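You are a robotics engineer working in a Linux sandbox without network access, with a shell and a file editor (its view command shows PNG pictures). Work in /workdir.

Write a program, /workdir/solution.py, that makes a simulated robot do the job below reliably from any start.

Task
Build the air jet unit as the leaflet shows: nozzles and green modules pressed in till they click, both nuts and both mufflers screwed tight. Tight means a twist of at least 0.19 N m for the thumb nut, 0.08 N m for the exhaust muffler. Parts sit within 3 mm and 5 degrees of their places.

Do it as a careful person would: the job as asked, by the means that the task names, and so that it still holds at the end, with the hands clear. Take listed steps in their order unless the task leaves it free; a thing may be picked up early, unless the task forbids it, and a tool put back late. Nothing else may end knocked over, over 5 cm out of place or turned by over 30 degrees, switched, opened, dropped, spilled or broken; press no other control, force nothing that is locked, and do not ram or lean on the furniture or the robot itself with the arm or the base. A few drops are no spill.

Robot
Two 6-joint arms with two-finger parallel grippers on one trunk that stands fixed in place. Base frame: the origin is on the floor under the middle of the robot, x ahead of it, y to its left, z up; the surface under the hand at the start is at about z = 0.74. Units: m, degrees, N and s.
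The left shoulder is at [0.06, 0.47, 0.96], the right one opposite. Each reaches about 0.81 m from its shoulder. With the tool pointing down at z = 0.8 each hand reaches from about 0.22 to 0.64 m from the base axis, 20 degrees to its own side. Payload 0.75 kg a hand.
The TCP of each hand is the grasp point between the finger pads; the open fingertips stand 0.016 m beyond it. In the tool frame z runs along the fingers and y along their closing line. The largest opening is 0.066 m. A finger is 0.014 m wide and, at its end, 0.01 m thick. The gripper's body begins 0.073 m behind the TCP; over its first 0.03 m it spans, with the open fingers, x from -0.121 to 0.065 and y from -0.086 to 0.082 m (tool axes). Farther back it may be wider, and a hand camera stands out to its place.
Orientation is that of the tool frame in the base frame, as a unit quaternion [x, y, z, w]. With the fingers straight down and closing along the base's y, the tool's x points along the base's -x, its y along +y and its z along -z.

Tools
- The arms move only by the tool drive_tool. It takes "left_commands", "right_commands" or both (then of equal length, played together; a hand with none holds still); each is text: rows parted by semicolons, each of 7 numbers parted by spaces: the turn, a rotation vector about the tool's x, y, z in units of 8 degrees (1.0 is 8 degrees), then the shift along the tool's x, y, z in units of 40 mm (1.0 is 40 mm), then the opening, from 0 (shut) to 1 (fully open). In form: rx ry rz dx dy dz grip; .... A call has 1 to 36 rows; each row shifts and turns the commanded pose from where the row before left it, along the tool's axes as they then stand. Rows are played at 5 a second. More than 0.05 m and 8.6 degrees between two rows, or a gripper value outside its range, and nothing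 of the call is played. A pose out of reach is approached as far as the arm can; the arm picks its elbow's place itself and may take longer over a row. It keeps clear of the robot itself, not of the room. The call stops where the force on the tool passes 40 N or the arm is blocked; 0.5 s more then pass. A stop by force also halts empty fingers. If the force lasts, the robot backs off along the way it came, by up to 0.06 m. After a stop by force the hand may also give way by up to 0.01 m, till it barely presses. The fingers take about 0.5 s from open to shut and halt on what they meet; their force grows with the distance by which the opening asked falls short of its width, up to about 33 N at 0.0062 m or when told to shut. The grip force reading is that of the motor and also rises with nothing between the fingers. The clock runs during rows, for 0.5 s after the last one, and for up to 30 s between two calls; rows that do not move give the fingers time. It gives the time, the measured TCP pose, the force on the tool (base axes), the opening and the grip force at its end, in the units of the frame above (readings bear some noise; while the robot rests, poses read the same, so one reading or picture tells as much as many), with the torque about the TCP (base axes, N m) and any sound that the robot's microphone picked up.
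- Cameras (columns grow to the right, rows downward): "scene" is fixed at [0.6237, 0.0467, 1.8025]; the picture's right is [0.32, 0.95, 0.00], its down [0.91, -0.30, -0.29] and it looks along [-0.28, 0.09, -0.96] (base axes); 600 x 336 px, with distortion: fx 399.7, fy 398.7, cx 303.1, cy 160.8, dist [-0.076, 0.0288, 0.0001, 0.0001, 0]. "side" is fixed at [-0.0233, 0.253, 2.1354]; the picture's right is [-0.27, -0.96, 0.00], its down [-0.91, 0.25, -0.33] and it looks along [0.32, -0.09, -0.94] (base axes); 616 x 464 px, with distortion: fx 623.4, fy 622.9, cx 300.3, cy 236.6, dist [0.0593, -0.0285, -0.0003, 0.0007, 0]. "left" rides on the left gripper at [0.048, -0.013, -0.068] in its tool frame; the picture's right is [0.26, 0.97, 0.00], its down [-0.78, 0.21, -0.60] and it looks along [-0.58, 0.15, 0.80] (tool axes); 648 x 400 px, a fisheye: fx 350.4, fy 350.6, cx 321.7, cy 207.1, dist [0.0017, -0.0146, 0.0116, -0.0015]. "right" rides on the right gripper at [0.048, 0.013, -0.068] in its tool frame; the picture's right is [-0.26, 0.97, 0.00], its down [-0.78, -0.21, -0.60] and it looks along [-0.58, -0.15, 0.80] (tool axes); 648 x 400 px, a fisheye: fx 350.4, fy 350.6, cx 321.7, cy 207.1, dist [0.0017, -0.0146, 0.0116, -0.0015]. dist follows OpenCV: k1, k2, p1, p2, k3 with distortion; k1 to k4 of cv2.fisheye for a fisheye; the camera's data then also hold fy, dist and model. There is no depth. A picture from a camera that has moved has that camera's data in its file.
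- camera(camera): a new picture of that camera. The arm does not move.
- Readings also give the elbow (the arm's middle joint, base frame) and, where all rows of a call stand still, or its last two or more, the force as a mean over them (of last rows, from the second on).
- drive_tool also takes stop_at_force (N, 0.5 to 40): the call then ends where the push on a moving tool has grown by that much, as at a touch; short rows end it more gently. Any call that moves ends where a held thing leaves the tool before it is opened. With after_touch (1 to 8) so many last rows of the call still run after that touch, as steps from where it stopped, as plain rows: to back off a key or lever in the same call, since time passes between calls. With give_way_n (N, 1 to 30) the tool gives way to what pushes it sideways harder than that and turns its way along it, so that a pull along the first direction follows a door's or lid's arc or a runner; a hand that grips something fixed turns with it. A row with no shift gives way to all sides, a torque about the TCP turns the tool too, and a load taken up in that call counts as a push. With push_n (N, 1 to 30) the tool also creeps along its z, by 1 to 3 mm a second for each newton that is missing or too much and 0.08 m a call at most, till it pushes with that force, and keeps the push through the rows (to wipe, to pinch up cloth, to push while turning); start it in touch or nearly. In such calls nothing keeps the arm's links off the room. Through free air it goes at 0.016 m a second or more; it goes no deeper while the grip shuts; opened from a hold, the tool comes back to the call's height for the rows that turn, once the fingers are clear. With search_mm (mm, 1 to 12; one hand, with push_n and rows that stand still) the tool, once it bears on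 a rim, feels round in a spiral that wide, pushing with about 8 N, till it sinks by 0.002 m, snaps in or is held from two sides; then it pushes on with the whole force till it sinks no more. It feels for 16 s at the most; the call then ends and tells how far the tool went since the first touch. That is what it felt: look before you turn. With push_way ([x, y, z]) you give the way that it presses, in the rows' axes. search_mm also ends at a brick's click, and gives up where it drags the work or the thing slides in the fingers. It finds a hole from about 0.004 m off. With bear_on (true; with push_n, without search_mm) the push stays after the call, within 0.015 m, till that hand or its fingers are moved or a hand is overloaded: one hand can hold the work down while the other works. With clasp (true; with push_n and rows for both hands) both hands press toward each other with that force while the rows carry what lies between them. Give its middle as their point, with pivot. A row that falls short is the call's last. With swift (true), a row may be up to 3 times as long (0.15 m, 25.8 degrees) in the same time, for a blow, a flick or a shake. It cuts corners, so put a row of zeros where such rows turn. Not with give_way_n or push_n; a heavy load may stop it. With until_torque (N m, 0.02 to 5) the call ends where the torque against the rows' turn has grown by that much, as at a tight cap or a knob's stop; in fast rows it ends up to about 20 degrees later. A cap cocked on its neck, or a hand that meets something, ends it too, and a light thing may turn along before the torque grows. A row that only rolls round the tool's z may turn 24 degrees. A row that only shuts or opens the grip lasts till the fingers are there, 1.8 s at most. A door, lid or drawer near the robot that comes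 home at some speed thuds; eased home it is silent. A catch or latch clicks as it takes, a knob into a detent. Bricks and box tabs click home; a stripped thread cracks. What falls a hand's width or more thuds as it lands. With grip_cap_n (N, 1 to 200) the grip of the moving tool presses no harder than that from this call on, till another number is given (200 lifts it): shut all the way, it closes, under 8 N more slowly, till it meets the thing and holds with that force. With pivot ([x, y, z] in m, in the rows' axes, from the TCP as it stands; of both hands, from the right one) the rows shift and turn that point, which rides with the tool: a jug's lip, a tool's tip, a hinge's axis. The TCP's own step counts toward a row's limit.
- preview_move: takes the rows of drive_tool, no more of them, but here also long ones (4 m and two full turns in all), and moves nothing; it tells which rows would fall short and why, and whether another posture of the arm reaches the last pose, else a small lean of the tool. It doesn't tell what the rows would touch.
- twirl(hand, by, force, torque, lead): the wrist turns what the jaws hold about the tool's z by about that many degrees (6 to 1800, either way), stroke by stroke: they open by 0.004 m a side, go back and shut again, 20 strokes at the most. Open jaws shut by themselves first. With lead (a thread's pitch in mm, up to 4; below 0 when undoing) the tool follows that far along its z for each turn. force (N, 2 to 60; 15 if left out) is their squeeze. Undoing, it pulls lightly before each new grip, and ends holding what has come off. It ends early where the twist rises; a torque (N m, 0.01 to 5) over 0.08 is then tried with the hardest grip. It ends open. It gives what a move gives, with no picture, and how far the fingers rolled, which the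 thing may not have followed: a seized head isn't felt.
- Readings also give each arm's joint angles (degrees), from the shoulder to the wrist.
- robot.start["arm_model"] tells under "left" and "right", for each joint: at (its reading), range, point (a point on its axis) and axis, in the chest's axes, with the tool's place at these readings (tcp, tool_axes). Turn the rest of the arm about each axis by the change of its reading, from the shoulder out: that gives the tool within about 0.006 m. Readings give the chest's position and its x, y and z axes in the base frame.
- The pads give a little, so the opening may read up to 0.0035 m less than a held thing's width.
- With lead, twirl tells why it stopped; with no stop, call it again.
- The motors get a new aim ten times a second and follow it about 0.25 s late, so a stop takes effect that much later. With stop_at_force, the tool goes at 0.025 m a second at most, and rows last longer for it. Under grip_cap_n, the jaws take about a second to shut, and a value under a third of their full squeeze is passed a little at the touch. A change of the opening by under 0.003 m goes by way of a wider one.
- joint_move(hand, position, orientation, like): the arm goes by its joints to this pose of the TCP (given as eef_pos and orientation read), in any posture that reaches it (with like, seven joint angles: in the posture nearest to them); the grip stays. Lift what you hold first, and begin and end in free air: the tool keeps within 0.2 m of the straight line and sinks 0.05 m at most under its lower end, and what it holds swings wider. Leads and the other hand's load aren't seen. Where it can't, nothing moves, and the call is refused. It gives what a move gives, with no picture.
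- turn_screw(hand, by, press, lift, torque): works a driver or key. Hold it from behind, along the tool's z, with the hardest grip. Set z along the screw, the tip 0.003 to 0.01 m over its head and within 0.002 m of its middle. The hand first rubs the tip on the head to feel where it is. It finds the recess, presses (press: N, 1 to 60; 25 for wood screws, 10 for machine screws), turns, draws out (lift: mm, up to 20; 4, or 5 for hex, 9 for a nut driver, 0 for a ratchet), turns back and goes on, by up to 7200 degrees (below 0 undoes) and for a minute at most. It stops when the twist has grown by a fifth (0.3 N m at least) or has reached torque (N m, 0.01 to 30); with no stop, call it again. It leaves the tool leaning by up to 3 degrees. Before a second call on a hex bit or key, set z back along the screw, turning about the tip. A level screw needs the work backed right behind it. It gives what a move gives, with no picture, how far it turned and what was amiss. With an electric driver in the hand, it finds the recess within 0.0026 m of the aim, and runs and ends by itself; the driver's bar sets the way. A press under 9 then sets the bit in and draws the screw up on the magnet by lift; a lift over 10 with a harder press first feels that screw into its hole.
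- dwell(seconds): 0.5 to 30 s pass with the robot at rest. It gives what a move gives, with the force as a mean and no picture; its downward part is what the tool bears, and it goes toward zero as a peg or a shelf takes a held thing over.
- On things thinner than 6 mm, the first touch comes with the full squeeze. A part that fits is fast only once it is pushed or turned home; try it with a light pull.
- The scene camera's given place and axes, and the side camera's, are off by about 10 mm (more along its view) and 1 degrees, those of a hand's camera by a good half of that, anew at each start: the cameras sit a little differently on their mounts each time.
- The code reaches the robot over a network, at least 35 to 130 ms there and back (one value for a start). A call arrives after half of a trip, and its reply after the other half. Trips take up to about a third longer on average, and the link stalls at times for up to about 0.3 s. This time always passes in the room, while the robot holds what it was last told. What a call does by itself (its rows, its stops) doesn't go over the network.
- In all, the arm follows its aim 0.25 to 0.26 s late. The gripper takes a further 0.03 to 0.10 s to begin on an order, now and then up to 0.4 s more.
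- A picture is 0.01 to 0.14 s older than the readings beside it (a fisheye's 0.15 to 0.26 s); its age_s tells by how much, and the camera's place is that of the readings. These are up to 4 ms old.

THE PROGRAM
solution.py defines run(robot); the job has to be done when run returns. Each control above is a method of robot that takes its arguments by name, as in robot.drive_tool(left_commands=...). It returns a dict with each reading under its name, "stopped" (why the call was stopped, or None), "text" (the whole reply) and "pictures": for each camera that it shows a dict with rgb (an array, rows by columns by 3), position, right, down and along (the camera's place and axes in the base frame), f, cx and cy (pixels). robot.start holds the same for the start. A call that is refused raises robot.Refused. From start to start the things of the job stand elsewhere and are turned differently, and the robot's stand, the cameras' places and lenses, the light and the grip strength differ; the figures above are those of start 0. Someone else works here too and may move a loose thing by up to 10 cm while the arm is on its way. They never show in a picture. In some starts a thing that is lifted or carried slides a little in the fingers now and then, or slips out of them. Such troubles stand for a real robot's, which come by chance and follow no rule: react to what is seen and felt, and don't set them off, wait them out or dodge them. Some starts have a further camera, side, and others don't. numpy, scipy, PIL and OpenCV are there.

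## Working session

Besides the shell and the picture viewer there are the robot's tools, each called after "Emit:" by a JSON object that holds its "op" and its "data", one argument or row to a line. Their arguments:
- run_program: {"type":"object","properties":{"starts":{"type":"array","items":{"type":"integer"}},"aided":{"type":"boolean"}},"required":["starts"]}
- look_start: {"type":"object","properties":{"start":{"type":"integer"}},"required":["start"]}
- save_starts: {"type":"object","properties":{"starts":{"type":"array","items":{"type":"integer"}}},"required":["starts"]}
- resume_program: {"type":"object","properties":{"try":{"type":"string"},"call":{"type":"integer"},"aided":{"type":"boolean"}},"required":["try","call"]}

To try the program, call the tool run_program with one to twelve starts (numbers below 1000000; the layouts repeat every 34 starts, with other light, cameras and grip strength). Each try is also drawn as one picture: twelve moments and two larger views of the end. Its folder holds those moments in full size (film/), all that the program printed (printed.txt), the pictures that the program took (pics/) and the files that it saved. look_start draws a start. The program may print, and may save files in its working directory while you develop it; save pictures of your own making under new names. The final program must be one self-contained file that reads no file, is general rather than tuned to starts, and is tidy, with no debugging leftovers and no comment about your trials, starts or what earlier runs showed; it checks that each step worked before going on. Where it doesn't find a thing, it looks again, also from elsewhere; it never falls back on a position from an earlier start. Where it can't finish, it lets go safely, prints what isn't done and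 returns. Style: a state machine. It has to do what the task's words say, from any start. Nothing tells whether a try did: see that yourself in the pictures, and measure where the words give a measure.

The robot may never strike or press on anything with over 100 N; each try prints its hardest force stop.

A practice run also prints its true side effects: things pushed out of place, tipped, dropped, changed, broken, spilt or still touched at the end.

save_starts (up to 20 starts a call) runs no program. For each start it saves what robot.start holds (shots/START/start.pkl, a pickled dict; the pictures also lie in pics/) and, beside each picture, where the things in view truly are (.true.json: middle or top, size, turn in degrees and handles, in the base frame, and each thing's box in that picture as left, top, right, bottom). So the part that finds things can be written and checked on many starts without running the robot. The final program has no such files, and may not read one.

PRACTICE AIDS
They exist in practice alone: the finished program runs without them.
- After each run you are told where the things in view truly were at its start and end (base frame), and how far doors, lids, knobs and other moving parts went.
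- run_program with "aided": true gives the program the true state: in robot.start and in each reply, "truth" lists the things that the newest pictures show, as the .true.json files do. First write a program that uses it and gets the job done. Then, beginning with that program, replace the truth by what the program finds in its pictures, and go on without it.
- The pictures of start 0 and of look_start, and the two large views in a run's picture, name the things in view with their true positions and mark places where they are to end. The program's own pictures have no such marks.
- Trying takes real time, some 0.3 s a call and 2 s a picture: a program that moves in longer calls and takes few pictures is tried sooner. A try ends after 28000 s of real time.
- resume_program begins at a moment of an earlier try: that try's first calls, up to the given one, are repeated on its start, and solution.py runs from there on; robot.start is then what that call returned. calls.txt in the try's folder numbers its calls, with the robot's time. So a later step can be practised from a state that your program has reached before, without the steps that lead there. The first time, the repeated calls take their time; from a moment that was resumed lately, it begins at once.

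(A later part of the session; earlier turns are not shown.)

```bash
cd /workdir; cat src/head.txt src/a_geom.py src/c_kin.py src/d_hand.py src/e_parts.py src/f_world.py
```

```text
"""Builds the air jet unit: nozzles, valves, clamp bar, thumb nuts, driver modules, mufflers.

The parts are found by their colours and placed by laying their known shapes on the hand cameras' pictures.
The same fits tell the arms' joint errors. A part that the seating hand can't reach is passed on by way of the table.
"""
from _dev import *  # DEV
import itertools
import math
from collections import namedtuple

import cv2
import numpy as np
from scipy.spatial.transform import Rotation

MM = 1e-3
DEG = math.pi / 180
UP = np.array([0.0, 0.0, 1.0])


# ------------------------------------------------------------------ poses

def pose(at=(0, 0, 0), turn=None):
    """A 4 x 4 pose from a place and a rotation matrix."""
    T = np.eye(4)
    T[:3, 3] = at
    if turn is not None:
        T[:3, :3] = turn
    return T


def spin(vector):
    return cv2.Rodrigues(np.asarray(vector, float))[0]


def spin_vector(R):
    return Rotation.from_matrix(R[:3, :3]).as_rotvec()


def flat(x=0.0, y=0.0, z=0.0, yaw=0.0):
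    return pose((x, y, z), spin(UP * yaw))


def inv(T):
    return pose(-T[:3, :3].T @ T[:3, 3], T[:3, :3].T)


def apply(T, points):
    return np.asarray(points, float) @ T[:3, :3].T + T[:3, 3]


def nudge(step):
    """The pose of a small step: three shifts, then a rotation vector."""
    return pose(step[:3], spin(step[3:]))


def step_of(T):
    return np.r_[T[:3, 3], spin_vector(T)]


def shifted(T, by):
    return pose(by) @ T


def yaw_of(T):
    return math.atan2(T[1, 0] - T[0, 1], T[0, 0] + T[1, 1])


def lean_of(T):
    return math.acos(np.clip(T[2, 2], -1, 1))


def upright(T):
    return lean_of(T) < 10 * DEG


def wrap(angle, period=2 * math.pi):
    return (angle + period / 2) % period - period / 2


def unit(v):
    return v / (np.linalg.norm(v, axis=-1, keepdims=True) + 1e-12)


def norm(v):
    return float(np.linalg.norm(v))


# ----------------------------------------------------------------- solids

class Solid:
    """A convex solid spanned between two polygons, with points along its edges."""

    def __init__(self, low, high, paint, traced=True):
        low, high = np.array(low, float), np.array(high, float)
        n = len(low)
        nxt = np.roll(np.arange(n), -1)
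        self.paint, self.traced = paint, traced
        self.corners = np.vstack([low, high])
        self.middle = self.corners.mean(0)
        self.radius = np.linalg.norm(self.corners - self.middle, axis=1).max()
        caps = [np.cross(ring - ring.mean(0), ring[nxt] - ring.mean(0)).sum(0) for ring in (low, high)]
        normals = unit(1e6 * np.vstack([np.cross(high[nxt] - low, high - low[nxt]), caps]))
        on_face = np.vstack([(low + high + low[nxt] + high[nxt]) / 4, low.mean(0), high.mean(0)])
        normals *= np.sign(((on_face - self.middle) * normals).sum(1))[:, None]
        self.normals, self.offsets = normals, (on_face * normals).sum(1)
        edges = []
        for i, j in enumerate(nxt):
            edges += [(low[i], low[j], i, n), (high[i], high[j], i, n + 1), (low[j], high[j], i, j)]
        points, ways, faces = [], [], []
        for a, b, face, other in edges:
            length = norm(b - a)
            if length > 0.2 * MM:
                count = math.ceil(length / (1.2 * MM))
                points += [a + (b - a) * (k + 0.5) / count for k in range(count)]
                ways += [(b - a) / length] * count
                faces += [(face, other)] * count
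        self.points, self.ways, self.faces = np.array(points), np.array(ways), np.array(faces)

    def outline(self, eye):
        """Points of the silhouette seen from eye, with their tangents and outward directions."""
        facing = self.normals @ eye > self.offsets
        keep = facing[self.faces[:, 0]] != facing[self.faces[:, 1]]
        return self.points[keep], self.ways[keep], self.normals[self.faces[keep]].sum(1)

    def hit(self, eye, rays):
        """How far each ray runs till it enters the solid; inf where it misses."""
        depth = np.full(len(rays), np.inf)
        to = self.middle - eye
        near = np.flatnonzero(to @ to - (rays @ to) ** 2 < self.radius ** 2)
        if len(near):
            slope = rays[near] @ self.normals.T
            t = (self.offsets - self.normals @ eye) / np.where(np.abs(slope) < 1e-12, 1e-12, slope)
            enter = np.where(slope < 0, t, -np.inf).max(1)
            leave = np.where(slope >= 0, t, np.inf).min(1)
            depth[near] = np.where((enter < leave) & (enter > 0), enter, np.inf)
        return depth

    def distance(self, points):
        """A lower bound of each point's distance from the solid, below zero inside."""
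        return (points @ self.normals.T - self.offsets).max(1)


def box(x, y, z0, z1, size_x, size_y, paint, traced=True):
    """A box, given in millimetres."""
    ring = np.array([[-1, -1], [1, -1], [1, 1], [-1, 1]]) * [size_x / 2, size_y / 2] + [x, y]
    return Solid(np.c_[ring, [z0] * 4] * MM, np.c_[ring, [z1] * 4] * MM, paint, traced)


def rod(x, y, z0, z1, across, paint, top=None, traced=True):
    """An upright cylinder, or a cone where the top's diameter is given, in millimetres."""
    angles = np.arange(20) * math.pi / 10
    ring = np.c_[np.cos(angles), np.sin(angles)] * 0.504
    return Solid(np.c_[ring * across + [x, y], [z0] * 20] * MM,
                 np.c_[ring * (top or across) + [x, y], [z1] * 20] * MM, paint, traced)


def dot(x, y, z, across, paint, traced=True):
    return rod(x, y, z, z + 0.05, across, paint, traced=traced)
from b_vision import *


# ------------------------------------------------------------- kinematics

SIDES = {"left": 1, "right": -1}
UPPER_ARM = np.array([0.0595, 0.0, 0.3])
FOREARM, WRIST_TO_TCP = 0.3, 0.1997
LONGEST = 0.601
TOOL_DOWN = np.diag([-1.0, 1.0, -1.0])
FLANGE = np.array([[0.0, 0.0, 1.0], [0.0, 1.0, 0.0], [-1.0, 0.0, 0.0]])


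def about(axis, angle):
    return spin(np.eye(3)[axis] * angle)


def forward(shoulder, q):
    """The tool's pose for six joint angles, each counted right-handed along the arm."""
    R = about(2, q[0]) @ about(1, q[1])
    elbow = shoulder + R @ UPPER_ARM
    R = R @ about(1, q[2])
    wrist = elbow + R[:, 0] * FOREARM
    R = R @ about(0, q[3]) @ about(1, q[4]) @ about(0, q[5]) @ FLANGE
    return pose(wrist + R[:, 2] * WRIST_TO_TCP, R)


def wrist_of(T):
    return T[..., :3, 3] - T[..., :3, 2] * WRIST_TO_TCP


def span_of(shoulder, T):
    """The wrist's distance from the shoulder."""
    return np.linalg.norm(wrist_of(T) - shoulder, axis=-1)


def inverse(shoulder, T):
    """The elbow-up joint angles for a tool pose, or for an array of them."""
    x, y, z = np.moveaxis(wrist_of(T) - shoulder, -1, 0)
    span, upper, crank = span_of(shoulder, T), norm(UPPER_ARM), math.atan2(UPPER_ARM[2], UPPER_ARM[0])
    lift = np.arccos(np.clip((upper ** 2 + span ** 2 - FOREARM ** 2) / (2 * upper * span), -1, 1))
    bend = np.arccos(np.clip((span ** 2 - upper ** 2 - FOREARM ** 2) / (2 * upper * FOREARM), -1, 1))
    q0, q1, q2 = np.arctan2(y, x), crank - lift - np.arctan2(z, np.hypot(x, y)), bend - crank
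    c, s, level, down = np.cos(q0), np.sin(q0), np.cos(q1 + q2), np.sin(q1 + q2)
    forearm = np.stack([c * level, s * level, -down, -s, c, 0 * c, c * down, s * down, level], -1)
    W = forearm.reshape(*c.shape, 3, 3) @ T[..., :3, :3] @ FLANGE.T
    return np.stack([q0, q1, q2, np.arctan2(W[..., 1, 0], -W[..., 2, 0]), np.arccos(np.clip(W[..., 0, 0], -1, 1)),
                     np.arctan2(W[..., 0, 1], W[..., 0, 2])], -1)


def within_reach(shoulder, T):
    """The pose, drawn toward the shoulder as far as it has to be."""
    out = wrist_of(T) - shoulder
    spare = math.sqrt(max(LONGEST ** 2 - out[2] ** 2, 0.01)) - norm(out[:2])
    return shifted(T, unit(out * [1, 1, 0]) * min(spare, 0))


def lean_and_roll(shoulder, T):
    """A tool's attitude in the arm's plane: its lean from straight down, and its roll."""
    out = T[:3, 3] - shoulder
    R = about(2, -math.atan2(out[1], out[0])) @ T[:3, :3] @ TOOL_DOWN
    lean = unit(np.cross(UP, R[:, 2])) * lean_of(R)
    return np.r_[lean[:2], yaw_of(spin(-lean) @ R)]


def glide(shoulder, a, b, share):
    """A pose on the straight way from a to b, bent round the shoulder and clear of the wrist's end stop."""
    out = a[:3, 3] + (b[:3, 3] - a[:3, 3]) * share - shoulder
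    out[:2] = unit(out[:2]) * max(norm(out[:2]), min(0.3, *(norm((T[:3, 3] - shoulder)[:2]) for T in (a, b))))
    x, y, roll = lean_and_roll(shoulder, a) * (1 - share) + lean_and_roll(shoulder, b) * share
    return pose(shoulder + out, about(2, math.atan2(out[1], out[0])) @ spin([x, y, 0]) @ about(2, roll) @ TOOL_DOWN)


def row(step, grip):
    return " ".join("%.5f" % v for v in [*step[3:] / (8 * DEG), *step[:3] / 0.04, grip])
from c_kin import *


# ---------------------------------------------------------------- the hand

FULL_OPENING = 0.066
TIP_X, TIP_Z = 4.0, 16.0


def finger_slice(z, width, side, grow=0.0):
    """A finger's cross-section at a height z (mm) in the tool's frame."""
    back = TIP_Z - z
    x, half = TIP_X - 0.091 * back, 5.0 + 0.268 * back + grow
    inner = width / MM / 2 + 0.098 * back - grow
    outer = inner + 1.65 + 0.348 * back + 2 * grow
    rim = half + 0.018 * back
    return np.array([[x + half, inner, z], [x - half, inner, z], [x - rim, outer, z], [x + rim, outer, z]]) * [MM, side * MM, MM]


def finger_tips(width):
    """The fingers' ends, whose outline tells where the camera sits."""
    tips = [Solid(finger_slice(TIP_Z, width, side), finger_slice(-20, width, side), "finger") for side in (-1, 1)]
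    for tip in tips:
        real = tip.faces.max(1) < 5
        tip.points, tip.ways, tip.faces = tip.points[real], tip.ways[real], tip.faces[real]
    return tips


def finger_shades(width):
    """The fingers and their roots, a little oversize: what they may hide from the camera."""
    shades = []
    for side in (-1, 1):
        shades.append(Solid(finger_slice(TIP_Z + 0.5, width, side, 0.3), finger_slice(-60, width, side, 1.0), None))
        shades.append(box(-2, side * (width / MM / 2 + 28), -70, -27, 40, 36, None))
    return shades


def nominal_mount(side):
    along, right = unit(np.array([-0.5767, 0.153 * side, 0.8025])), np.array([0.256 * side, 0.9667, 0])
    right = unit(right - along * (right @ along))
    return pose((0.0477, -0.0126 * side, -0.0681), np.c_[right, np.cross(along, right), along])


def find_mount(mount, shots):
    """The camera's pose on the hand, from pictures of the fingers at several openings."""
    spread, pivot = spread_of(5, 0.3), pose(mount[:3, 3])
    prior = np.linalg.inv(spread)
    views = [(picture, mount, [Body(finger_tips(width), np.eye(4))], (), pivot) for picture, width in shots]
    guesses = [match(*view, spread, start=[0, 0, z, 0, 0, 0]) for view in views[:3] for z in (-0.008, 0, 0.008)]
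    step = max(guesses, key=lambda fit: fit.score * fit.count).step
    for reach in (14, 9, 6, 4, 3, 2.5, 2.5):
        offset, strength, slope = (np.concatenate(part) for part in
                                   zip(*(Outline(*view, step).edges(step, reach) for view in views)))
        weight = np.clip((strength - 0.12) / 0.4, 0, 1) / (1 + (offset / (0.5 * reach)) ** 2) ** 2
        step = step + np.linalg.solve(prior + slope.T @ (slope * weight[:, None]), slope.T @ (weight * offset) - prior @ step)
    return inv(pivot @ nudge(step) @ inv(pivot)) @ mount, float(np.mean((np.abs(offset) < 1) & (strength > 0.2)))
from d_hand import *


# -------------------------------------------------------------- the parts

TABLE = 0.74
PITCHES, STUDS, ROWS = (-63, -21, 21, 63), (-105, 105), (-69, -23, 23, 69)

# A part's frame lies in the middle of its foot; lengths are in millimetres, angles in degrees.
#   turns: after this turn it looks the same (0 if it is round)
#   tips:  how high on it the fingertips reach
#   holds: where it can be gripped: x, y, the tool's turn, the width there, a price
#   rim:   how far above its seat it first meets the manifold
#   entry: how far above its seat it comes to rest when it is lowered into the mouth
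#   twist: the torque that counts as tight (N m)
Kind = namedtuple("Kind", "name solids turns tips holds rim entry fastening twist", defaults=[None] * 6)

NOZZLE = Kind("nozzle", [rod(0, 0, 0, 10, 8, "orange"), rod(0, 0, 10, 26, 14, "orange"),
                         rod(0, 0, 26, 39, 14, "orange", top=6.2), dot(0, 0, 39, 3, "dark")],
              0, 14, [(0, 0, 0, 14, 0)], 9, 5.8, "click")
VALVE = Kind("valve", [box(0, 11.8, 0, 23.1, 23.8, 36, "blue"), box(0, -18, 0, 31.8, 23.1, 23.6, "dark"),
                       dot(0, -18.2, 33.4, 6.1, "red")],
             360, 8, [(0, 8, 90, 24, 0), (0, 8, -90, 24, 0), (0, 0, 0, 60, 1.5), (0, 0, 180, 60, 1.5)], 6, 0, "pins")
BAR = Kind("bar", [box(0, 0, 0, 10, 236.6, 17.9, "red"), *(dot(x, 0, 10, 7.6, "dark") for x in STUDS)],
           180, 4, [(x, 0, 0, 18, (x / 40) ** 2) for x in (0, -42, 42)], 22, 9, "studs")
NUT = Kind("nut", [rod(0, 0, 0, 6, 14, "brass"), rod(0, 0, 6, 16, 25.3, "brass"), *(dot(0, 0, z, 7, "dark") for z in (-0.05, 16))],
           0, 5, [(0, 0, 0, 26, 0)], 12, 5.8, "thread", 0.19)
MODULE = Kind("module", [box(0, 0, 0, 8, 12, 20, "dark"), box(0, 0, 8, 35.3, 19.1, 27.2, "green"),
                         dot(0, 0, 36, 3.6, "brass")],
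              180, 17, [(0, 0, 90, 20, 0), (0, 0, 0, 28, 0)], 7.3, 6, "click")
MUFFLER = Kind("muffler", [rod(0, 0, 0, 7, 9.6, "dark"), rod(0, 0, 7, 11.6, 17.8, "dark"),
                           rod(0, 0, 11.6, 35, 17, "white"), rod(0, 0, 35, 37, 17, "white", top=14)],
               0, 17, [(0, 0, 0, 17, 0)], 7, 3, "thread", 0.08)

MANIFOLD = Kind("manifold", [
    box(0, 0, 0, 22, 270, 150, "grey", traced=False), box(0, -53, 22, 30.2, 164, 34, "dark"),
    *(rod(x, 62, 22, 31, 14.6, "brass") for x in PITCHES), *(rod(x, 62, 31, 32.9, 13.8, "dark") for x in PITCHES),
    *(rod(x, -45, 22, 29.2, 17.6, "brass") for x in (-116, 116)), *(dot(x, -45, 29.2, 10.4, "dark") for x in (-116, 116)),
    *(dot(x, 18, 22.1, 8.8, "dark") for x in PITCHES), *(dot(x, 18, 22.2, 6.1, "grey") for x in PITCHES),
    *(rod(x, 18, 22, 67, 6, None, traced=False) for x in STUDS)], 360)
TRAY = Kind("tray", [
    box(-5, 0, 0, 13.9, 150, 180, "grey", traced=False), *(dot(50, y, 13.9, 10.6, "dark") for y in (-46, 46)),
    *(dot(0, y, 13.9, 9.2, "dark") for y in ROWS), *(box(-55, y, 13.9, 13.95, 21.4, 13.4, "dark") for y in ROWS)], 360)


def spot(x, y, z, yaw=0):
    return flat(x * MM, y * MM, z * MM, yaw * DEG)


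# Where the parts stand in the tray, and where they are to end on the manifold, in the leaflet's order.
TRAY_SEATS = [*((NOZZLE, spot(0, y, 4)) for y in ROWS), *((MODULE, spot(-55, y, 6, 90)) for y in ROWS),
              *((MUFFLER, spot(50, y, 7)) for y in (-46, 46))]
UNIT_SEATS = [*((NOZZLE, spot(x, 62, 24)) for x in PITCHES), *((VALVE, spot(x, 6, 22)) for x in PITCHES),
              (BAR, spot(0, 18, 45.3)), *((NUT, spot(x, 18, 55.1)) for x in STUDS),
              *((MODULE, spot(x, -53, 22.9)) for x in PITCHES), *((MUFFLER, spot(x, -45, 22.3)) for x in (-116, 116))]
# Flat corners of the manifold where a small part can stand while it changes hands.
UNIT_LEDGES = [spot(x, y, 22) for x in (-118, -100, 100, 118) for y in (56, -15)]
from e_parts import *


# ------------------------------------------------------ what is known of the bench

class Setback(Exception):
    """A step did not go as planned."""


class Hindered(Setback):
    """A hand could not do its work in the pose that was planned for it."""


class Belief:
    """A Kalman filter over the arms' joint errors and the places of the things."""

    def __init__(self):
        self.mean, self.spread = np.zeros(0), np.zeros((0, 0))

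    def add(self, sigma):
        index = np.arange(len(sigma)) + len(self.mean)
        self.mean, self.spread = np.pad(self.mean, (0, len(sigma))), np.pad(self.spread, (0, len(sigma)))
        self.loosen(index, sigma)
        return index

    def loosen(self, index, sigma):
        self.spread[index, index] += np.square(sigma)

    def doubt(self, index, sigma, keep=0.0):
        """Forgets all but a share of the certainty about some states."""
        self.spread[index] *= keep
        self.spread[:, index] *= keep
        self.loosen(index, np.multiply(sigma, math.sqrt(1 - keep ** 2)))

    def fade(self, index, sigma, keep):
        self.mean[index] *= keep
        self.doubt(index, sigma, keep)

    def forecast(self, measure, index, noise):
        """For a step that is a function of the states at index: its covariance, and the filter's gain."""
        slope = np.zeros((6, len(self.mean)))
        for k in index:
            changed = self.mean.copy()
            changed[k] += 1e-5
            slope[:, k] = measure(changed) * 1e5
        spread = slope @ self.spread @ slope.T + noise
        return spread, self.spread @ slope.T @ np.linalg.inv(spread)

    def learn(self, spread, gain, fit):
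        self.mean = self.mean + gain @ fit.step
        self.spread = self.spread - gain @ (spread - fit.spread) @ gain.T
        self.spread = (self.spread + self.spread.T) / 2


class Part:
    """One of the pieces to be fitted, with its pose on the thing that it belongs to."""

    def __init__(self, kind, at=np.eye(4)):
        self.kind, self.at, self.seated = kind, at, False


class Thing:
    """What rests on the table in one piece: the manifold or the tray with their parts, or a single part."""

    def __init__(self, belief, kind, parts=None):
        self.belief, self.kind, self.index = belief, kind, belief.add(np.zeros(3))
        self.single, self.hard_to_see = parts is None, False
        self.solids, self.parts = ([], [Part(kind)]) if self.single else (kind.solids, parts)

    def put(self, at, shift, turn):
        """Takes it to be at that pose, give or take so many mm and degrees."""
        self.belief.mean[self.index] = at[0, 3], at[1, 3], yaw_of(at)
        self.belief.doubt(self.index, [shift * MM, shift * MM, turn * DEG])

    def loosen(self, shift, turn):
        self.belief.loosen(self.index, [shift * MM, shift * MM, turn * DEG])

    def at(self, mean=None):
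        x, y, yaw = (self.belief.mean if mean is None else mean)[self.index]
        return flat(x, y, TABLE, yaw)

    def bodies(self, at=None, but=None):
        at = self.at() if at is None else at
        return [Body(self.solids, at)] + [Body(part.kind.solids, at @ part.at) for part in self.parts if part is not but]


def corners_of(bodies):
    return np.vstack([apply(at, solid.corners) for solids, at in bodies for solid in solids])
```

```bash
cd /workdir; cat src/g_arm.py src/h_sight.py src/j_plan.py
```

```text
from f_world import *


# ---------------------------------------------------------------- an arm

JOINT_ERROR = np.array([2.0, 1.5, 1.5, 2.5, 3.0, 3.0]) * DEG
WANDER = np.full(6, 0.12 * DEG)
STILL = np.zeros(6)


def lag(joints, way):
    """How far each joint's command must lead it, against weight and friction, to move it that way."""
    out = (about(1, joints[1]) @ (UPPER_ARM + about(1, joints[2])[:, 0] * FOREARM))[0] - 0.45
    sag = np.array([0.0, -1.03 - 2.74 * out, -0.5, 0.0, -0.05, 0.0])
    friction = np.array([0.27, 0.70 + 1.32 * out, 0.47, 0.19, 0.15, 0.3])
    return (sag + friction * way) * DEG


class Arm:
    """One arm, driven by true poses: it allows for the joints' errors and for their friction."""

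    def __init__(self, robot, belief, name):
        self.robot, self.belief, self.name, self.side = robot, belief, name, SIDES[name]
        start = robot.start
        self.shoulder = np.array(start["chest position"]) + np.array([0.06, 0.47 * self.side, 0]) @ start["chest axes"]
        self.errors, self.wander = belief.add(JOINT_ERROR), belief.add(WANDER)
        self.joints, self.load, self.grip = None, None, 1.0
        self.bias, self.stopped, self.snapped, self.failed_at = np.zeros(6), None, False, []
        self.note(start)
        self.aim = self.read
        self.mount = nominal_mount(self.side)
        self.given_mount = inv(self.read) @ Picture(start["pictures"][name]).given

    def note(self, reply):
        """Takes in the readings of a reply."""
        self.reply = reply
        self.read = pose(reply[self.name + "_eef_pos"], Rotation.from_quat(reply[self.name + "_orientation"]).as_matrix())
        self.width = reply[self.name + "_width"]
        self.twist = -float(np.array(reply[self.name + "_wrist_torque"]) @ self.read[:3, 2])
        self.force = np.array(reply[self.name + "_contact_force"])
        self.snapped |= any("heard" in line and ("snap" in line or "click" in line) for line in reply["text"].splitlines())
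        joints = inverse(self.shoulder, self.read)
        if self.joints is not None:
            self.belief.fade(self.wander, WANDER, math.exp(-0.05 - norm(joints - self.joints) / (15 * DEG)))
        self.joints = joints
        return reply

    def offsets(self, mean=None):
        mean = self.belief.mean if mean is None else mean
        return mean[self.errors] + mean[self.wander]

    def tool(self, mean=None):
        """Where the tool truly is."""
        return forward(self.shoulder, self.joints + self.offsets(mean))

    def camera(self, mean=None):
        return self.tool(mean) @ self.mount

    def shoot(self):
        picture = Picture(self.robot.camera(camera=self.name)["pictures"][self.name])
        self.joints = inverse(self.shoulder, picture.given @ inv(self.given_mount))
        shot(self, picture)  # DEV
        return picture

    def drive(self, steps, **options):
        """Plays steps of the commanded pose at the present opening; False if they were cut short."""
        for k in range(0, len(steps), 36):
            rows = ";".join(row(step, self.grip) for step in steps[k:k + 36])
            reply = self.note(self.robot.drive_tool(**{self.name + "_commands": rows}, **options))
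            for step in steps[k:k + 36]:
                self.aim = self.aim @ nudge(step)
            log("      J", self.robot.n, self.name[0], len(steps), self.joints / DEG, (inverse(self.shoulder, self.aim) - self.joints) / DEG, self.width / MM)  # DEV
            self.stopped = reply["stopped"]
            cut = bool(self.stopped) or "out of reach" in reply["text"]
            if cut or "push_n" in options:
                log("   STOP", self.name, self.force, extra(reply))  # DEV
                self.relax()
            if self.load and self.width < 4 * MM:
                raise Setback("the %s has left the fingers" % self.load.kind.name)
            if cut:
                return False
        return True

    def command(self, joints, way):
        """The pose to command so that the joints, moving that way, come to these angles."""
        return forward(self.shoulder, joints + lag(joints, way) + self.bias)

    def relax(self):
        """Commands the pose that the arm is in; after a stop or a push the commanded pose is not known."""
        self.aim = self.command(self.joints, 0)
        self.restate()

    def restate(self):
        """Commands the aim outright: over many rows the commanded pose strays from their sum."""
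        try:
            self.note(self.robot.joint_move(hand=self.name, like=self.reply[self.name + "_joint angles"],
                                            position=self.aim[:3, 3].tolist(),
                                            orientation=Rotation.from_matrix(self.aim[:3, :3]).as_quat().tolist()))
            log("      J", self.robot.n, self.name[0], 0, self.joints / DEG, (inverse(self.shoulder, self.aim) - self.joints) / DEG, self.width / MM)  # DEV
        except self.robot.Refused as why:
            log("   restate refused", why)  # DEV
            self.drive([STILL] * 2)

    def play(self, course, ways, rest=0, free=True, **options):
        """Drives the joints along a course of angles, each led by what it needs to move its way."""
        aim, steps = self.aim, []
        for joints, way in zip(course, ways):
            end = self.command(joints, way)
            step = step_of(inv(aim) @ end)
            if norm(step[:3]) > 0.049 or norm(step[3:]) > 8.5 * DEG:
                steps.append(step / 2)
                step = step_of(inv(aim @ nudge(step / 2)) @ end)
            aim = end
            steps.append(step)
        if not self.drive(steps + [STILL] * rest, **options):
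            return False
        if len(steps) > 10 and free:
            self.restate()
        if free:
            short = (course[-1] - self.joints) * (np.abs(ways[-1]) == 1)
            self.bias = np.clip(self.bias + 0.45 * short, -1.5 * DEG, 1.5 * DEG)
        return True

    def go(self, *targets, stride=0.035, **options):
        """Moves the tool in straight lines through true poses."""
        offsets, start, course = self.offsets(), self.tool(), [self.joints]
        for target in targets:
            turn = np.abs(inverse(self.shoulder, target) - inverse(self.shoulder, start))
            count = max(1, math.ceil(norm((target - start)[:3, 3]) / stride),
                        math.ceil(max(norm(spin_vector(inv(start) @ target)), abs(turn[5]) - abs(turn[0])) / (7.5 * DEG)))
            poses = [glide(self.shoulder, start, target, (k + 1) / count) for k in range(count)]
            course += [inverse(self.shoulder, within_reach(self.shoulder, T)) - offsets for T in poses]
            start = target
        ways, way = [], np.zeros(6)
        for move in np.diff(course, axis=0):
            way = np.where(np.abs(move) > 0.05 * DEG, np.sign(move), way)
            ways.append(way)
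        return self.play(course, ways[:1] + ways, **options)

    def move(self, *targets, **options):
        """Goes through free air."""
        if not self.go(*targets, **options):
            raise Hindered("the %s hand was stopped on its way" % self.name)

    def miss(self, target, point=(0, 0, 0)):
        """How far a point of the tool, and the tool's attitude, are from a target, in the base frame."""
        tool = self.tool()
        return np.r_[apply(target, point) - apply(tool, point), spin_vector(target @ inv(tool))]

    def settle(self, target, point=(0, 0, 0), within=(0.8, 1.5, 0.7), tries=5):
        """Creeps to a true pose till it misses by less than so many mm sideways, mm upward and degrees of roll.

        The stiff big joints go first; the last millimetres are left to the wrist.
        """
        target = within_reach(self.shoulder, target)
        for k in range(tries + 1):
            miss = self.miss(target, point)
            short = inverse(self.shoulder, target) - self.offsets() - self.joints
            wrist_miss = wrist_of(target) - wrist_of(self.tool())
            coarse = norm(wrist_miss[:2]) > 3 * MM or abs(miss[2]) > within[1] * MM
            if not coarse and norm(miss[:2]) < within[0] * MM and abs(miss[5]) < within[2] * DEG:
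                log("   settled", k, miss[:3] / MM, miss[3:] / DEG)  # DEV
                return True
            if k == tries:
                log("   unsettled", miss[:3] / MM, miss[3:] / DEG)  # DEV
                return False
            if coarse:
                way = np.where(np.abs(short) > 0.08 * DEG, np.sign(short), 0)
            else:
                tool, joints = self.tool(), self.joints + self.offsets()
                turned = [forward(self.shoulder, joints + np.eye(6)[j] * 1e-5) for j in (3, 4, 5)]
                slope = np.array([[*(apply(T, point) - apply(tool, point))[:2], spin_vector(T @ inv(tool))[2]] for T in turned])
                short = np.r_[0, 0, 0, np.linalg.solve(slope.T * 1e5, miss[[0, 1, 5]])]
                way = np.r_[0, 0.6, 0, np.where(np.abs(short[3:]) > 0.05 * DEG, np.sign(short[3:]), 0)]
            if not self.play([self.joints + short], [way], rest=1):
                return False

    def set_opening(self, width):
        """The opening, in mm, that the next rows ask for."""
        self.grip = float(np.clip(width * MM / FULL_OPENING, 0, 1))

    def open_to(self, width):
        self.load = None
        self.set_opening(width)
        self.drive([STILL] * 2)

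    def shut_on(self, width, **options):
        """Shuts the fingers; True if they hold something of that width."""
        self.set_opening(0)
        self.drive([STILL], **options)
        log("   shut", self.width / MM, self.reply[self.name + "_finger_force"], self.force)  # DEV
        return width - 4.5 < self.width / MM < width + 2.5

    def load_at(self):
        return self.tool() @ self.load.at

    def shades(self):
        """The bodies on this hand that hide others from its camera."""
        fingers = Body(finger_shades(self.width), self.tool())
        return [fingers, Body(self.load.kind.solids, self.load_at())] if self.load else [fingers]
from g_arm import *


# ------------------------------------------------------------------ seeing

Load = namedtuple("Load", "kind at taken_at")
IN_HAND = spread_of((1.5, 0.4, 1.5), (1, 2, 1))
SLIDES = [np.r_[x * MM, 0, z * MM, 0, turn * DEG, 0] for x, z, turn in
          ((0, 0, 0), (0, 4, 0), (4, 0, 0), (-4, 0, 0), (0, -4, 0), (0, 8, 0), (0, 0, 4), (0, 0, -4), (0, 0, 10), (0, 0, -10))]


def good(fit, least=0.55):
    return fit.score >= least and fit.count >= 15 and np.trace(fit.spread[:2, :2]) < (3 * MM) ** 2


def merit(fit):
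    return fit.score ** 2 * math.sqrt(fit.count)


def fit_thing(arm, picture, thing, others):
    """Lays a thing on a hand camera's picture: the fit, and what the filter needs to learn from it."""
    camera, at = arm.camera(), thing.at()
    pivot = pose(at[:3, 3] + UP * 0.02)

    def measure(mean):
        return step_of(inv(pivot) @ camera @ inv(arm.camera(mean)) @ thing.at(mean) @ inv(at) @ pivot)

    spread, gain = arm.belief.forecast(measure, [*arm.errors, *arm.wander, *thing.index], spread_of(0.2, 0.15))
    fit = match(picture, camera, thing.bodies(), [*arm.shades(), *others], pivot, spread)
    log("   obs", thing.kind.name, fit.score, fit.count, fit.step[:3] / MM, fit.step[3:] / DEG)  # DEV
    return spread, gain, fit


def observe(arm, picture, thing, others=(), least=0.55):
    """Learns from a picture of a thing; False if it doesn't show the thing there."""
    spread, gain, fit = fit_thing(arm, picture, thing, others)
    if good(fit, least):
        arm.belief.learn(spread, gain, fit)
    return good(fit, least)


def best_of(tries, kind):
    """The likeliest pose among pairs of fit and pose, or None. The first is favoured, and is enough if it fits well."""
    first = next(tries)
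    rivals = [] if good(first[0], 0.93 if kind is BAR else 0.7) else list(tries)
    fit, at = max([first, *rivals], key=lambda pair: merit(pair[0]) * (1 if pair is first else 0.85))
    return at if good(fit, 0.5) else None


def observe_part(arm, picture, kind, guesses, others, spread):
    """The pose in which a picture shows a part that should be near one of some poses, or None."""
    def attempt(at):
        pivot = at if upright(at) else pose(at[:3, 3])
        fit = match(picture, arm.camera(), [Body(kind.solids, at)], [*arm.shades(), *others], pivot, spread)
        log("   part", kind.name, fit.score, fit.count, fit.step[:3] / MM, fit.step[3:] / DEG)  # DEV
        return fit, pivot @ nudge(fit.step) @ inv(pivot) @ at

    return best_of(map(attempt, guesses), kind)


def observe_load(arm, picture, others):
    """Corrects the held part's place in the fingers, also where it has slid."""
    (kind, _, taken_at), tool = arm.load, arm.tool()

    def attempt(slide):
        start = nudge(slide) @ taken_at
        fit = match(picture, tool @ arm.mount, [Body(kind.solids, tool @ start)],
                    [Body(finger_shades(arm.width), tool), *others], tool, IN_HAND)
        log("   load", kind.name, fit.score, fit.count, fit.step[:3] / MM, fit.step[3:] / DEG, "slid" if slide.any() else "")  # DEV
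        return fit, nudge(fit.step) @ start

    at = best_of(map(attempt, SLIDES), kind)
    if at is not None:
        slid = step_of(at @ inv(taken_at))
        arm.load = Load(kind, at, at if norm(slid[:3]) > 3 * MM or norm(slid[3:]) > 4 * DEG else taken_at)
from i_lost import *


# --------------------------------------------------------------- planning

TILTS = (0, 6, 12, 18, 24, 30, 36, 42)
PICK_PLAY, DROP_PLAY = 14, 6
MARGINS = ((0, np.inf), (2, 8.0), (4, 1.0), (8, 0.3), (14, 0.1))
HOP = 1.0
BAR_SWING = 236 ** 2 / 12

Grasp = namedtuple("Grasp", "at across price")


def grasp_at(kind, hold, tilt):
    """The tool's pose in a part's frame, leaning about the closing line so as to reach farther."""
    x, y, yaw, across, price = hold
    lowest = 8 * math.cos(tilt) + 7 * abs(math.sin(tilt))
    at = spot(x, y, kind.tips + lowest, yaw) @ pose(turn=TOOL_DOWN @ about(1, -tilt)) @ spot(0, 0, -8)
    return Grasp(at, across, price)


def rolled_grasp(kind, hold, tilt, gap):
    """A grasp from the side or from below, with the fingertips a gap (mm) over what the part lies or stands on."""
    x, y, yaw, across, price = hold
    corners = apply(inv(spot(x, y, 0, yaw)), corners_of([Body(kind.solids, np.eye(4))])) / MM
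    c, s = abs(math.cos(tilt)), abs(math.sin(tilt))
    depth = min(8, ((corners[:, 0] * np.sign(tilt)).max() - gap - 7 * c) / max(s, 0.01))
    clear = depth * c + 7 * s + gap
    z = max(kind.solids, key=lambda solid: solid.radius).middle[2] / MM - (7 - depth) * s * math.cos(tilt)
    if c > 0.5:
        z = max(z, clear) if math.cos(tilt) > 0 else min(z, corners[:, 2].max() - clear)
    at = spot(x, y, z, yaw) @ pose(turn=TOOL_DOWN @ about(1, -tilt)) @ spot(0, 0, depth - TIP_Z)
    return Grasp(at, across, price + gap - 1.3)


def rolled_grasps(kind):
    angles = [(side * tilt, 1.3) for tilt in (40, 50, 70, 90, 110, 130, 140, 160, 180) for side in (1, -1)]
    return [rolled_grasp(kind, hold, tilt * DEG, gap) for hold in kind.holds for tilt, gap in angles + [(90, 3.5), (-90, 3.5)]]


def grasps_of(kind):
    return [grasp_at(kind, hold, tilt * DEG) for hold in kind.holds for tilt in TILTS]


def twins_of(kind):
    """The turns after which a part fits as before."""
    return np.array([spot(0, 0, 0, yaw) for yaw in range(0, 360, kind.turns or 15)])


def tilt_of(tool):
    return math.pi - lean_of(tool)


def lattice(x, y, z, step):
    x, y = (np.linspace(*ends, math.ceil((ends[1] - ends[0]) / step) + 1) for ends in (x, y))
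    return np.stack(np.meshgrid(x, y, [z]), -1).reshape(-1, 3)


BODY_FACE = np.vstack([lattice((-45, 45), (-86, 86), -70, 18), lattice((-96, -60), (-40, 40), -70, 18),
                       lattice((55, 68), (-30, 30), -62, 15), lattice((45, 45), (-86, 86), -103, 18),
                       *(lattice((x, x), (-40, 40), z, 18) for x, z in ((-108, -83), (-121, -97), (-121, -120), (68, -90)))]) * MM
BODY_RIM = np.array([(x, side * y, z) for x, y, low in ((-121, 40, -97), (-45, 86, -73), (45, 86, -73), (68, 30, -73))
                     for side in (-1, 1) for z in (low, low - 30)]) * MM
WRIST_RIM = lattice((-45, 45), (-45, 45), -215, 90) * MM


def hand_points(opening):
    """Points on the fingers' skin and on the gripper's underside, for an opening in mm."""
    points = []
    for back in (0, 8, 16, 24, 34, 46, 60):
        half, thick = max(7, 5 + 0.29 * back), max(10, 2 + 0.45 * back)
        ring = lattice((-half, half), (opening / 2, opening / 2 + thick), TIP_Z - back, 14)
        points += [ring, ring * [1, -1, 1]]
    return np.vstack([np.vstack(points) * MM, BODY_FACE])


def spread_out(poses, points):
    """Each of the points in each of the poses."""
    poses = poses.astype(np.float32)
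    return (poses[:, :3, :3] @ points.T.astype(np.float32) + poses[:, :3, 3:]).transpose(0, 2, 1)


class Room:
    """What stands in the hands' way: the known things as a map of heights, and the edge of the bare bench."""

    def __init__(self, bodies, airspace):
        self.airspace = airspace.ravel()
        top = np.full(BENCH_SHAPE, TABLE, np.float32)
        for corners in sorted((apply(at, s.corners) for solids, at in bodies for s in solids), key=lambda c: c[:, 2].max()):
            cv2.fillConvexPoly(top, convex_patch(corners), float(corners[:, 2].max() + MM), shift=4)
        self.tops = [(cv2.dilate(top, disc(margin * MM)).ravel(), price) for margin, price in MARGINS]
        self.ceiling = top.max()

    def crowding(self, poses, points):
        """The price of bringing these points so near the known things, for each pose."""
        spread = spread_out(poses, points)
        which, low = np.nonzero(spread[..., 2] < self.ceiling)
        spread = spread[which, low]
        cells, price = cell_of(spread), np.zeros(len(poses))
        for top, dearness in self.tops:
            price[np.unique(which[top[cells] > spread[:, 2]])] += dearness
        return price

    def standing(self, kind, poses):
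        """The price of a part's standing in each of these poses."""
        corners = corners_of([Body(kind.solids, np.eye(4))]) / MM
        low, high = corners.min(0), corners.max(0)
        points = np.vstack([lattice(*zip(low[:2] - 2, high[:2] + 2), z, 8) for z in np.linspace(low[2], high[2], 3)]) * MM
        return self.crowding(pose(UP * 3.5 * MM) @ poses, points) + 10 * ramp(self.overhang(poses, points), 0, 0.03)

    def overhang(self, poses, points=BODY_RIM):
        """How far the gripper stands out beyond the bare bench; the leaflet behind it leans away."""
        rim = spread_out(poses, points)
        rim[..., 0] -= 0.25 * (rim[..., 2] - TABLE)
        return -self.airspace[cell_of(rim)].min(1)

    def price(self, arm, poses, opening):
        """How awkward each of these tool poses is for an arm; inf where it can't be taken."""
        span = span_of(arm.shoulder, poses)
        price = np.full(len(poses), np.inf)
        near = np.flatnonzero((span < 0.597) & (poses[:, 2, 2] < -math.cos(53 * DEG)) & (np.abs(poses[:, 2, 1]) < 0.42))
        q = inverse(arm.shoulder, poses[near]) - arm.offsets()
        elbow_out = np.sin(q[:, 1]) * np.sin(q[:, 0]) * arm.side * UPPER_ARM[2] * (q[:, 1] < 0)
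        q = np.abs(q) / DEG
        able = ((q[:, 1:5] < (67, 84, 70, 120)).all(1) & (q[:, 4] > 14) & (q[:, 5] < np.minimum(166, 172 - q[:, 3]))
                & (elbow_out < 0.085) & (self.overhang(poses[near], WRIST_RIM) < np.maximum(self.overhang(poses[near]), 0)))
        near, q = near[able], q[able]
        rim = spread_out(poses[near], BODY_RIM)
        price[near] = (0.5 * ramp(span[near], 0.58, 0.597) ** 2 + 0.1 * (q[:, 5] / 180) ** 2 + 0.3 * ramp(q[:, 4], 30, 14)
                       + self.crowding(poses[near], hand_points(opening))
                       + (np.maximum(self.overhang(poses[near]) + 0.02, 0) / 0.03) ** 2
                       + 3 * ramp(rim[..., 0].min(1), 0.22, 0.17))
        for failed in arm.failed_at:
            price += 2.0 * (np.abs(poses - failed)[:, :3].max(1) < (0.3, 0.3, 0.07, 0.015)).all(1)
        return price


class Route:
    """The cheapest way for a part into its seat: directly, or set down and taken anew on the way.

    A part that has toppled is rolled upright by quarter turns, with the hand leaning to one side and then to the other.
    """

    def __init__(self, arms, room, kind, seat, places, toppled=False):
        self.arms, self.room, self.kind, self.seat = arms, room, kind, seat
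        self.grasps, self.twins = grasps_of(kind), twins_of(kind)
        stands = [place @ spot(0, 0, 0, yaw) for place in places for yaw in range(0, kind.turns or 1, 15)]
        if toppled:
            self.grasps += rolled_grasps(kind)
            lying = [spot(0, 0, 0, yaw) @ rest for rest in lying_rests(kind) for yaw in range(0, 360, 30)]
            stands += [place @ rest for place in places[::3] if place[2, 3] < TABLE + MM for rest in lying]
        stands = np.array(stands).reshape(-1, 4, 4)
        self.stands = stands[room.standing(kind, stands) < 0.35]
        self.direct = {arm: np.array([self.seating(arm, grasp).min() for grasp in self.grasps]) for arm in arms}
        self.onward, self.from_stand = self.direct, None

    def prices(self, arm, places, grasp, play):
        """The price of a grasp on a part at each of these places, for each of its twins."""
        poses = (places[:, None] @ (self.twins @ grasp.at)).reshape(-1, 4, 4)
        price = self.room.price(arm, poses, min(grasp.across + play, FULL_OPENING / MM))
        price += 0.25 * (np.arccos(np.clip(-poses[:, 2, 2], -1, 1)) / (30 * DEG)) ** 2 + (poses[:, 2, 1] / 0.15) ** 2
        return price.reshape(len(places), -1) + grasp.price

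    def seating(self, arm, grasp):
        """Seating wants an upright hand, and rather the one that knows the manifold."""
        let_go_at = self.seat @ spot(0, 0, 0 if self.kind.fastening == "click" else min(self.kind.entry, 6))
        return (self.prices(arm, let_go_at[None], grasp, DROP_PLAY)[0] + 2 * grasp.price
                + (tilt_of(grasp.at) / (18 * DEG)) ** 2 + (0.7 if arm is not self.arms[0] else 0))

    def allow_stands(self):
        """Works out what it costs to go on from each stand, and so with each grasp."""
        at_stand = {arm: np.array([self.prices(arm, self.stands, grasp, PICK_PLAY).min(1) for grasp in self.grasps])
                    for arm in self.arms}
        for _ in range(5):
            self.from_stand = HOP + np.min([(at_stand[arm] + self.onward[arm][:, None]).min(0) for arm in self.arms], axis=0)
            self.onward = {arm: np.minimum(self.direct[arm], (at_stand[arm] + self.from_stand).min(1)) for arm in self.arms}

    def pick(self, place):
        """The best way to take the part from a place: price, arm, grasp, and the twin turn that it is taken by."""
        taking = {arm: np.array([self.prices(arm, place[None], grasp, PICK_PLAY)[0] for grasp in self.grasps])
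                  for arm in self.arms}

        def best():
            totals = [(taking[arm] + self.onward[arm][:, None], arm) for arm in self.arms]
            total, arm = min(totals, key=lambda pair: pair[0].min())
            k, twin = np.unravel_index(total.argmin(), total.shape)
            return total.min(), arm, self.grasps[k], self.twins[twin]

        if best()[0] > HOP and self.from_stand is None and len(self.stands):
            self.allow_stands()
        return best()

    def drop(self, arm, grasp, aside=False):
        """Where to bring the part with the grasp that it is held by: price, place, and whether that is its seat."""
        price = self.seating(arm, grasp) + (np.inf if aside else 0)
        choice = (price.min(), self.seat @ self.twins[price.argmin()], True)
        if choice[0] > HOP and len(self.stands):
            if self.from_stand is None:
                self.allow_stands()
            price = self.prices(arm, self.stands, grasp, DROP_PLAY) + self.from_stand[:, None]
            k, twin = np.unravel_index(price.argmin(), price.shape)
            if price.min() < choice[0]:
                choice = (price.min(), self.stands[k] @ self.twins[twin], False)
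        return choice


Rake = namedtuple("Rake", "price arm start end leaves")


def rakes(arm, route, lies):
    """Ways of drawing a far bar nearer by one end, with shut fingers set behind it; it swings about its far part."""
    bar = Room([Body(BAR.solids, lies)], route.room.airspace)
    at = flat(*apply(lies, middle_of(BAR))[:2], TABLE, math.atan2(lies[1, 0], lies[0, 0]))
    (near, side), out = np.sign(apply(inv(at), arm.shoulder)[:2]), at[:3, 3] - arm.shoulder
    hands = [flat(yaw=math.atan2(out[1], out[0]) + turn * DEG) @ pose(turn=TOOL_DOWN @ about(1, -tilt * DEG)) @ spot(-7, 0, -TIP_Z)
             for tilt in TILTS[2:] for turn in (-30, -15, 0, 15, 30)]
    for x in (near * 60, near * 90):
        pivot = -BAR_SWING / x
        starts = np.array([pose(apply(at, (x * MM, -side * behind * MM, 2.5 * MM))) @ hand for hand in hands for behind in (26, 34, 42)])
        for pull in (30, 50, 70, 90):
            swung = [at @ spot(pivot, 0, 0, share * side * math.atan(pull / (x - pivot)) / DEG) @ spot(-pivot, 0, 0) for share in (0.5, 1)]
            ends = np.array([pose(apply(at, (x * MM, side * (pull - 16) * MM, 2.5 * MM))) @ hand for hand in hands for _ in range(3)])
            price = bar.crowding(starts, hand_points(0)) + sum(route.room.price(arm, poses, 0) for poses in (starts, (starts + ends) / 2, ends))
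            price = price + route.room.standing(BAR, np.array(swung)).sum()
            if price.min() < np.inf:
                k = price.argmin()
                yield Rake(HOP + price[k] + route.pick(swung[-1])[0], arm, starts[k], ends[k], swung[-1])


Strokes = namedtuple("Strokes", "arm grasp first last")


def arcs(arm, room, seat, grasp):
    """The stretches of clockwise turn about a seat, in degrees, through which an arm can keep a grasp."""
    turns = np.arange(0, 720, 5)
    poses = np.array([seat @ spot(0, 0, 0, -turn) @ grasp.at for turn in turns])
    able = np.r_[False, room.price(arm, poses, grasp.across + 10) < 6, False]
    ends = np.flatnonzero(np.diff(able)).reshape(-1, 2)
    return [(turns[first], turns[last - 1]) for first, last in ends]


def plan_strokes(arms, room, kind, seat):
    """The way of working a threaded part with the longest strokes; an upright hand need only roll."""
    plans = [((last - first) * (0.9 if arm is not arms[0] else 1) / (1 + (tilt > 0) + tilt / 20), Strokes(arm, grasp, first, last))
             for tilt, grasp in zip(TILTS, grasps_of(kind)) for arm in arms for first, last in arcs(arm, room, seat, grasp)
             if last - first >= 30]
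    if not plans:
        raise Setback("no hand can turn the " + kind.name)
    return max(plans, key=lambda plan: plan[0])[1]
```

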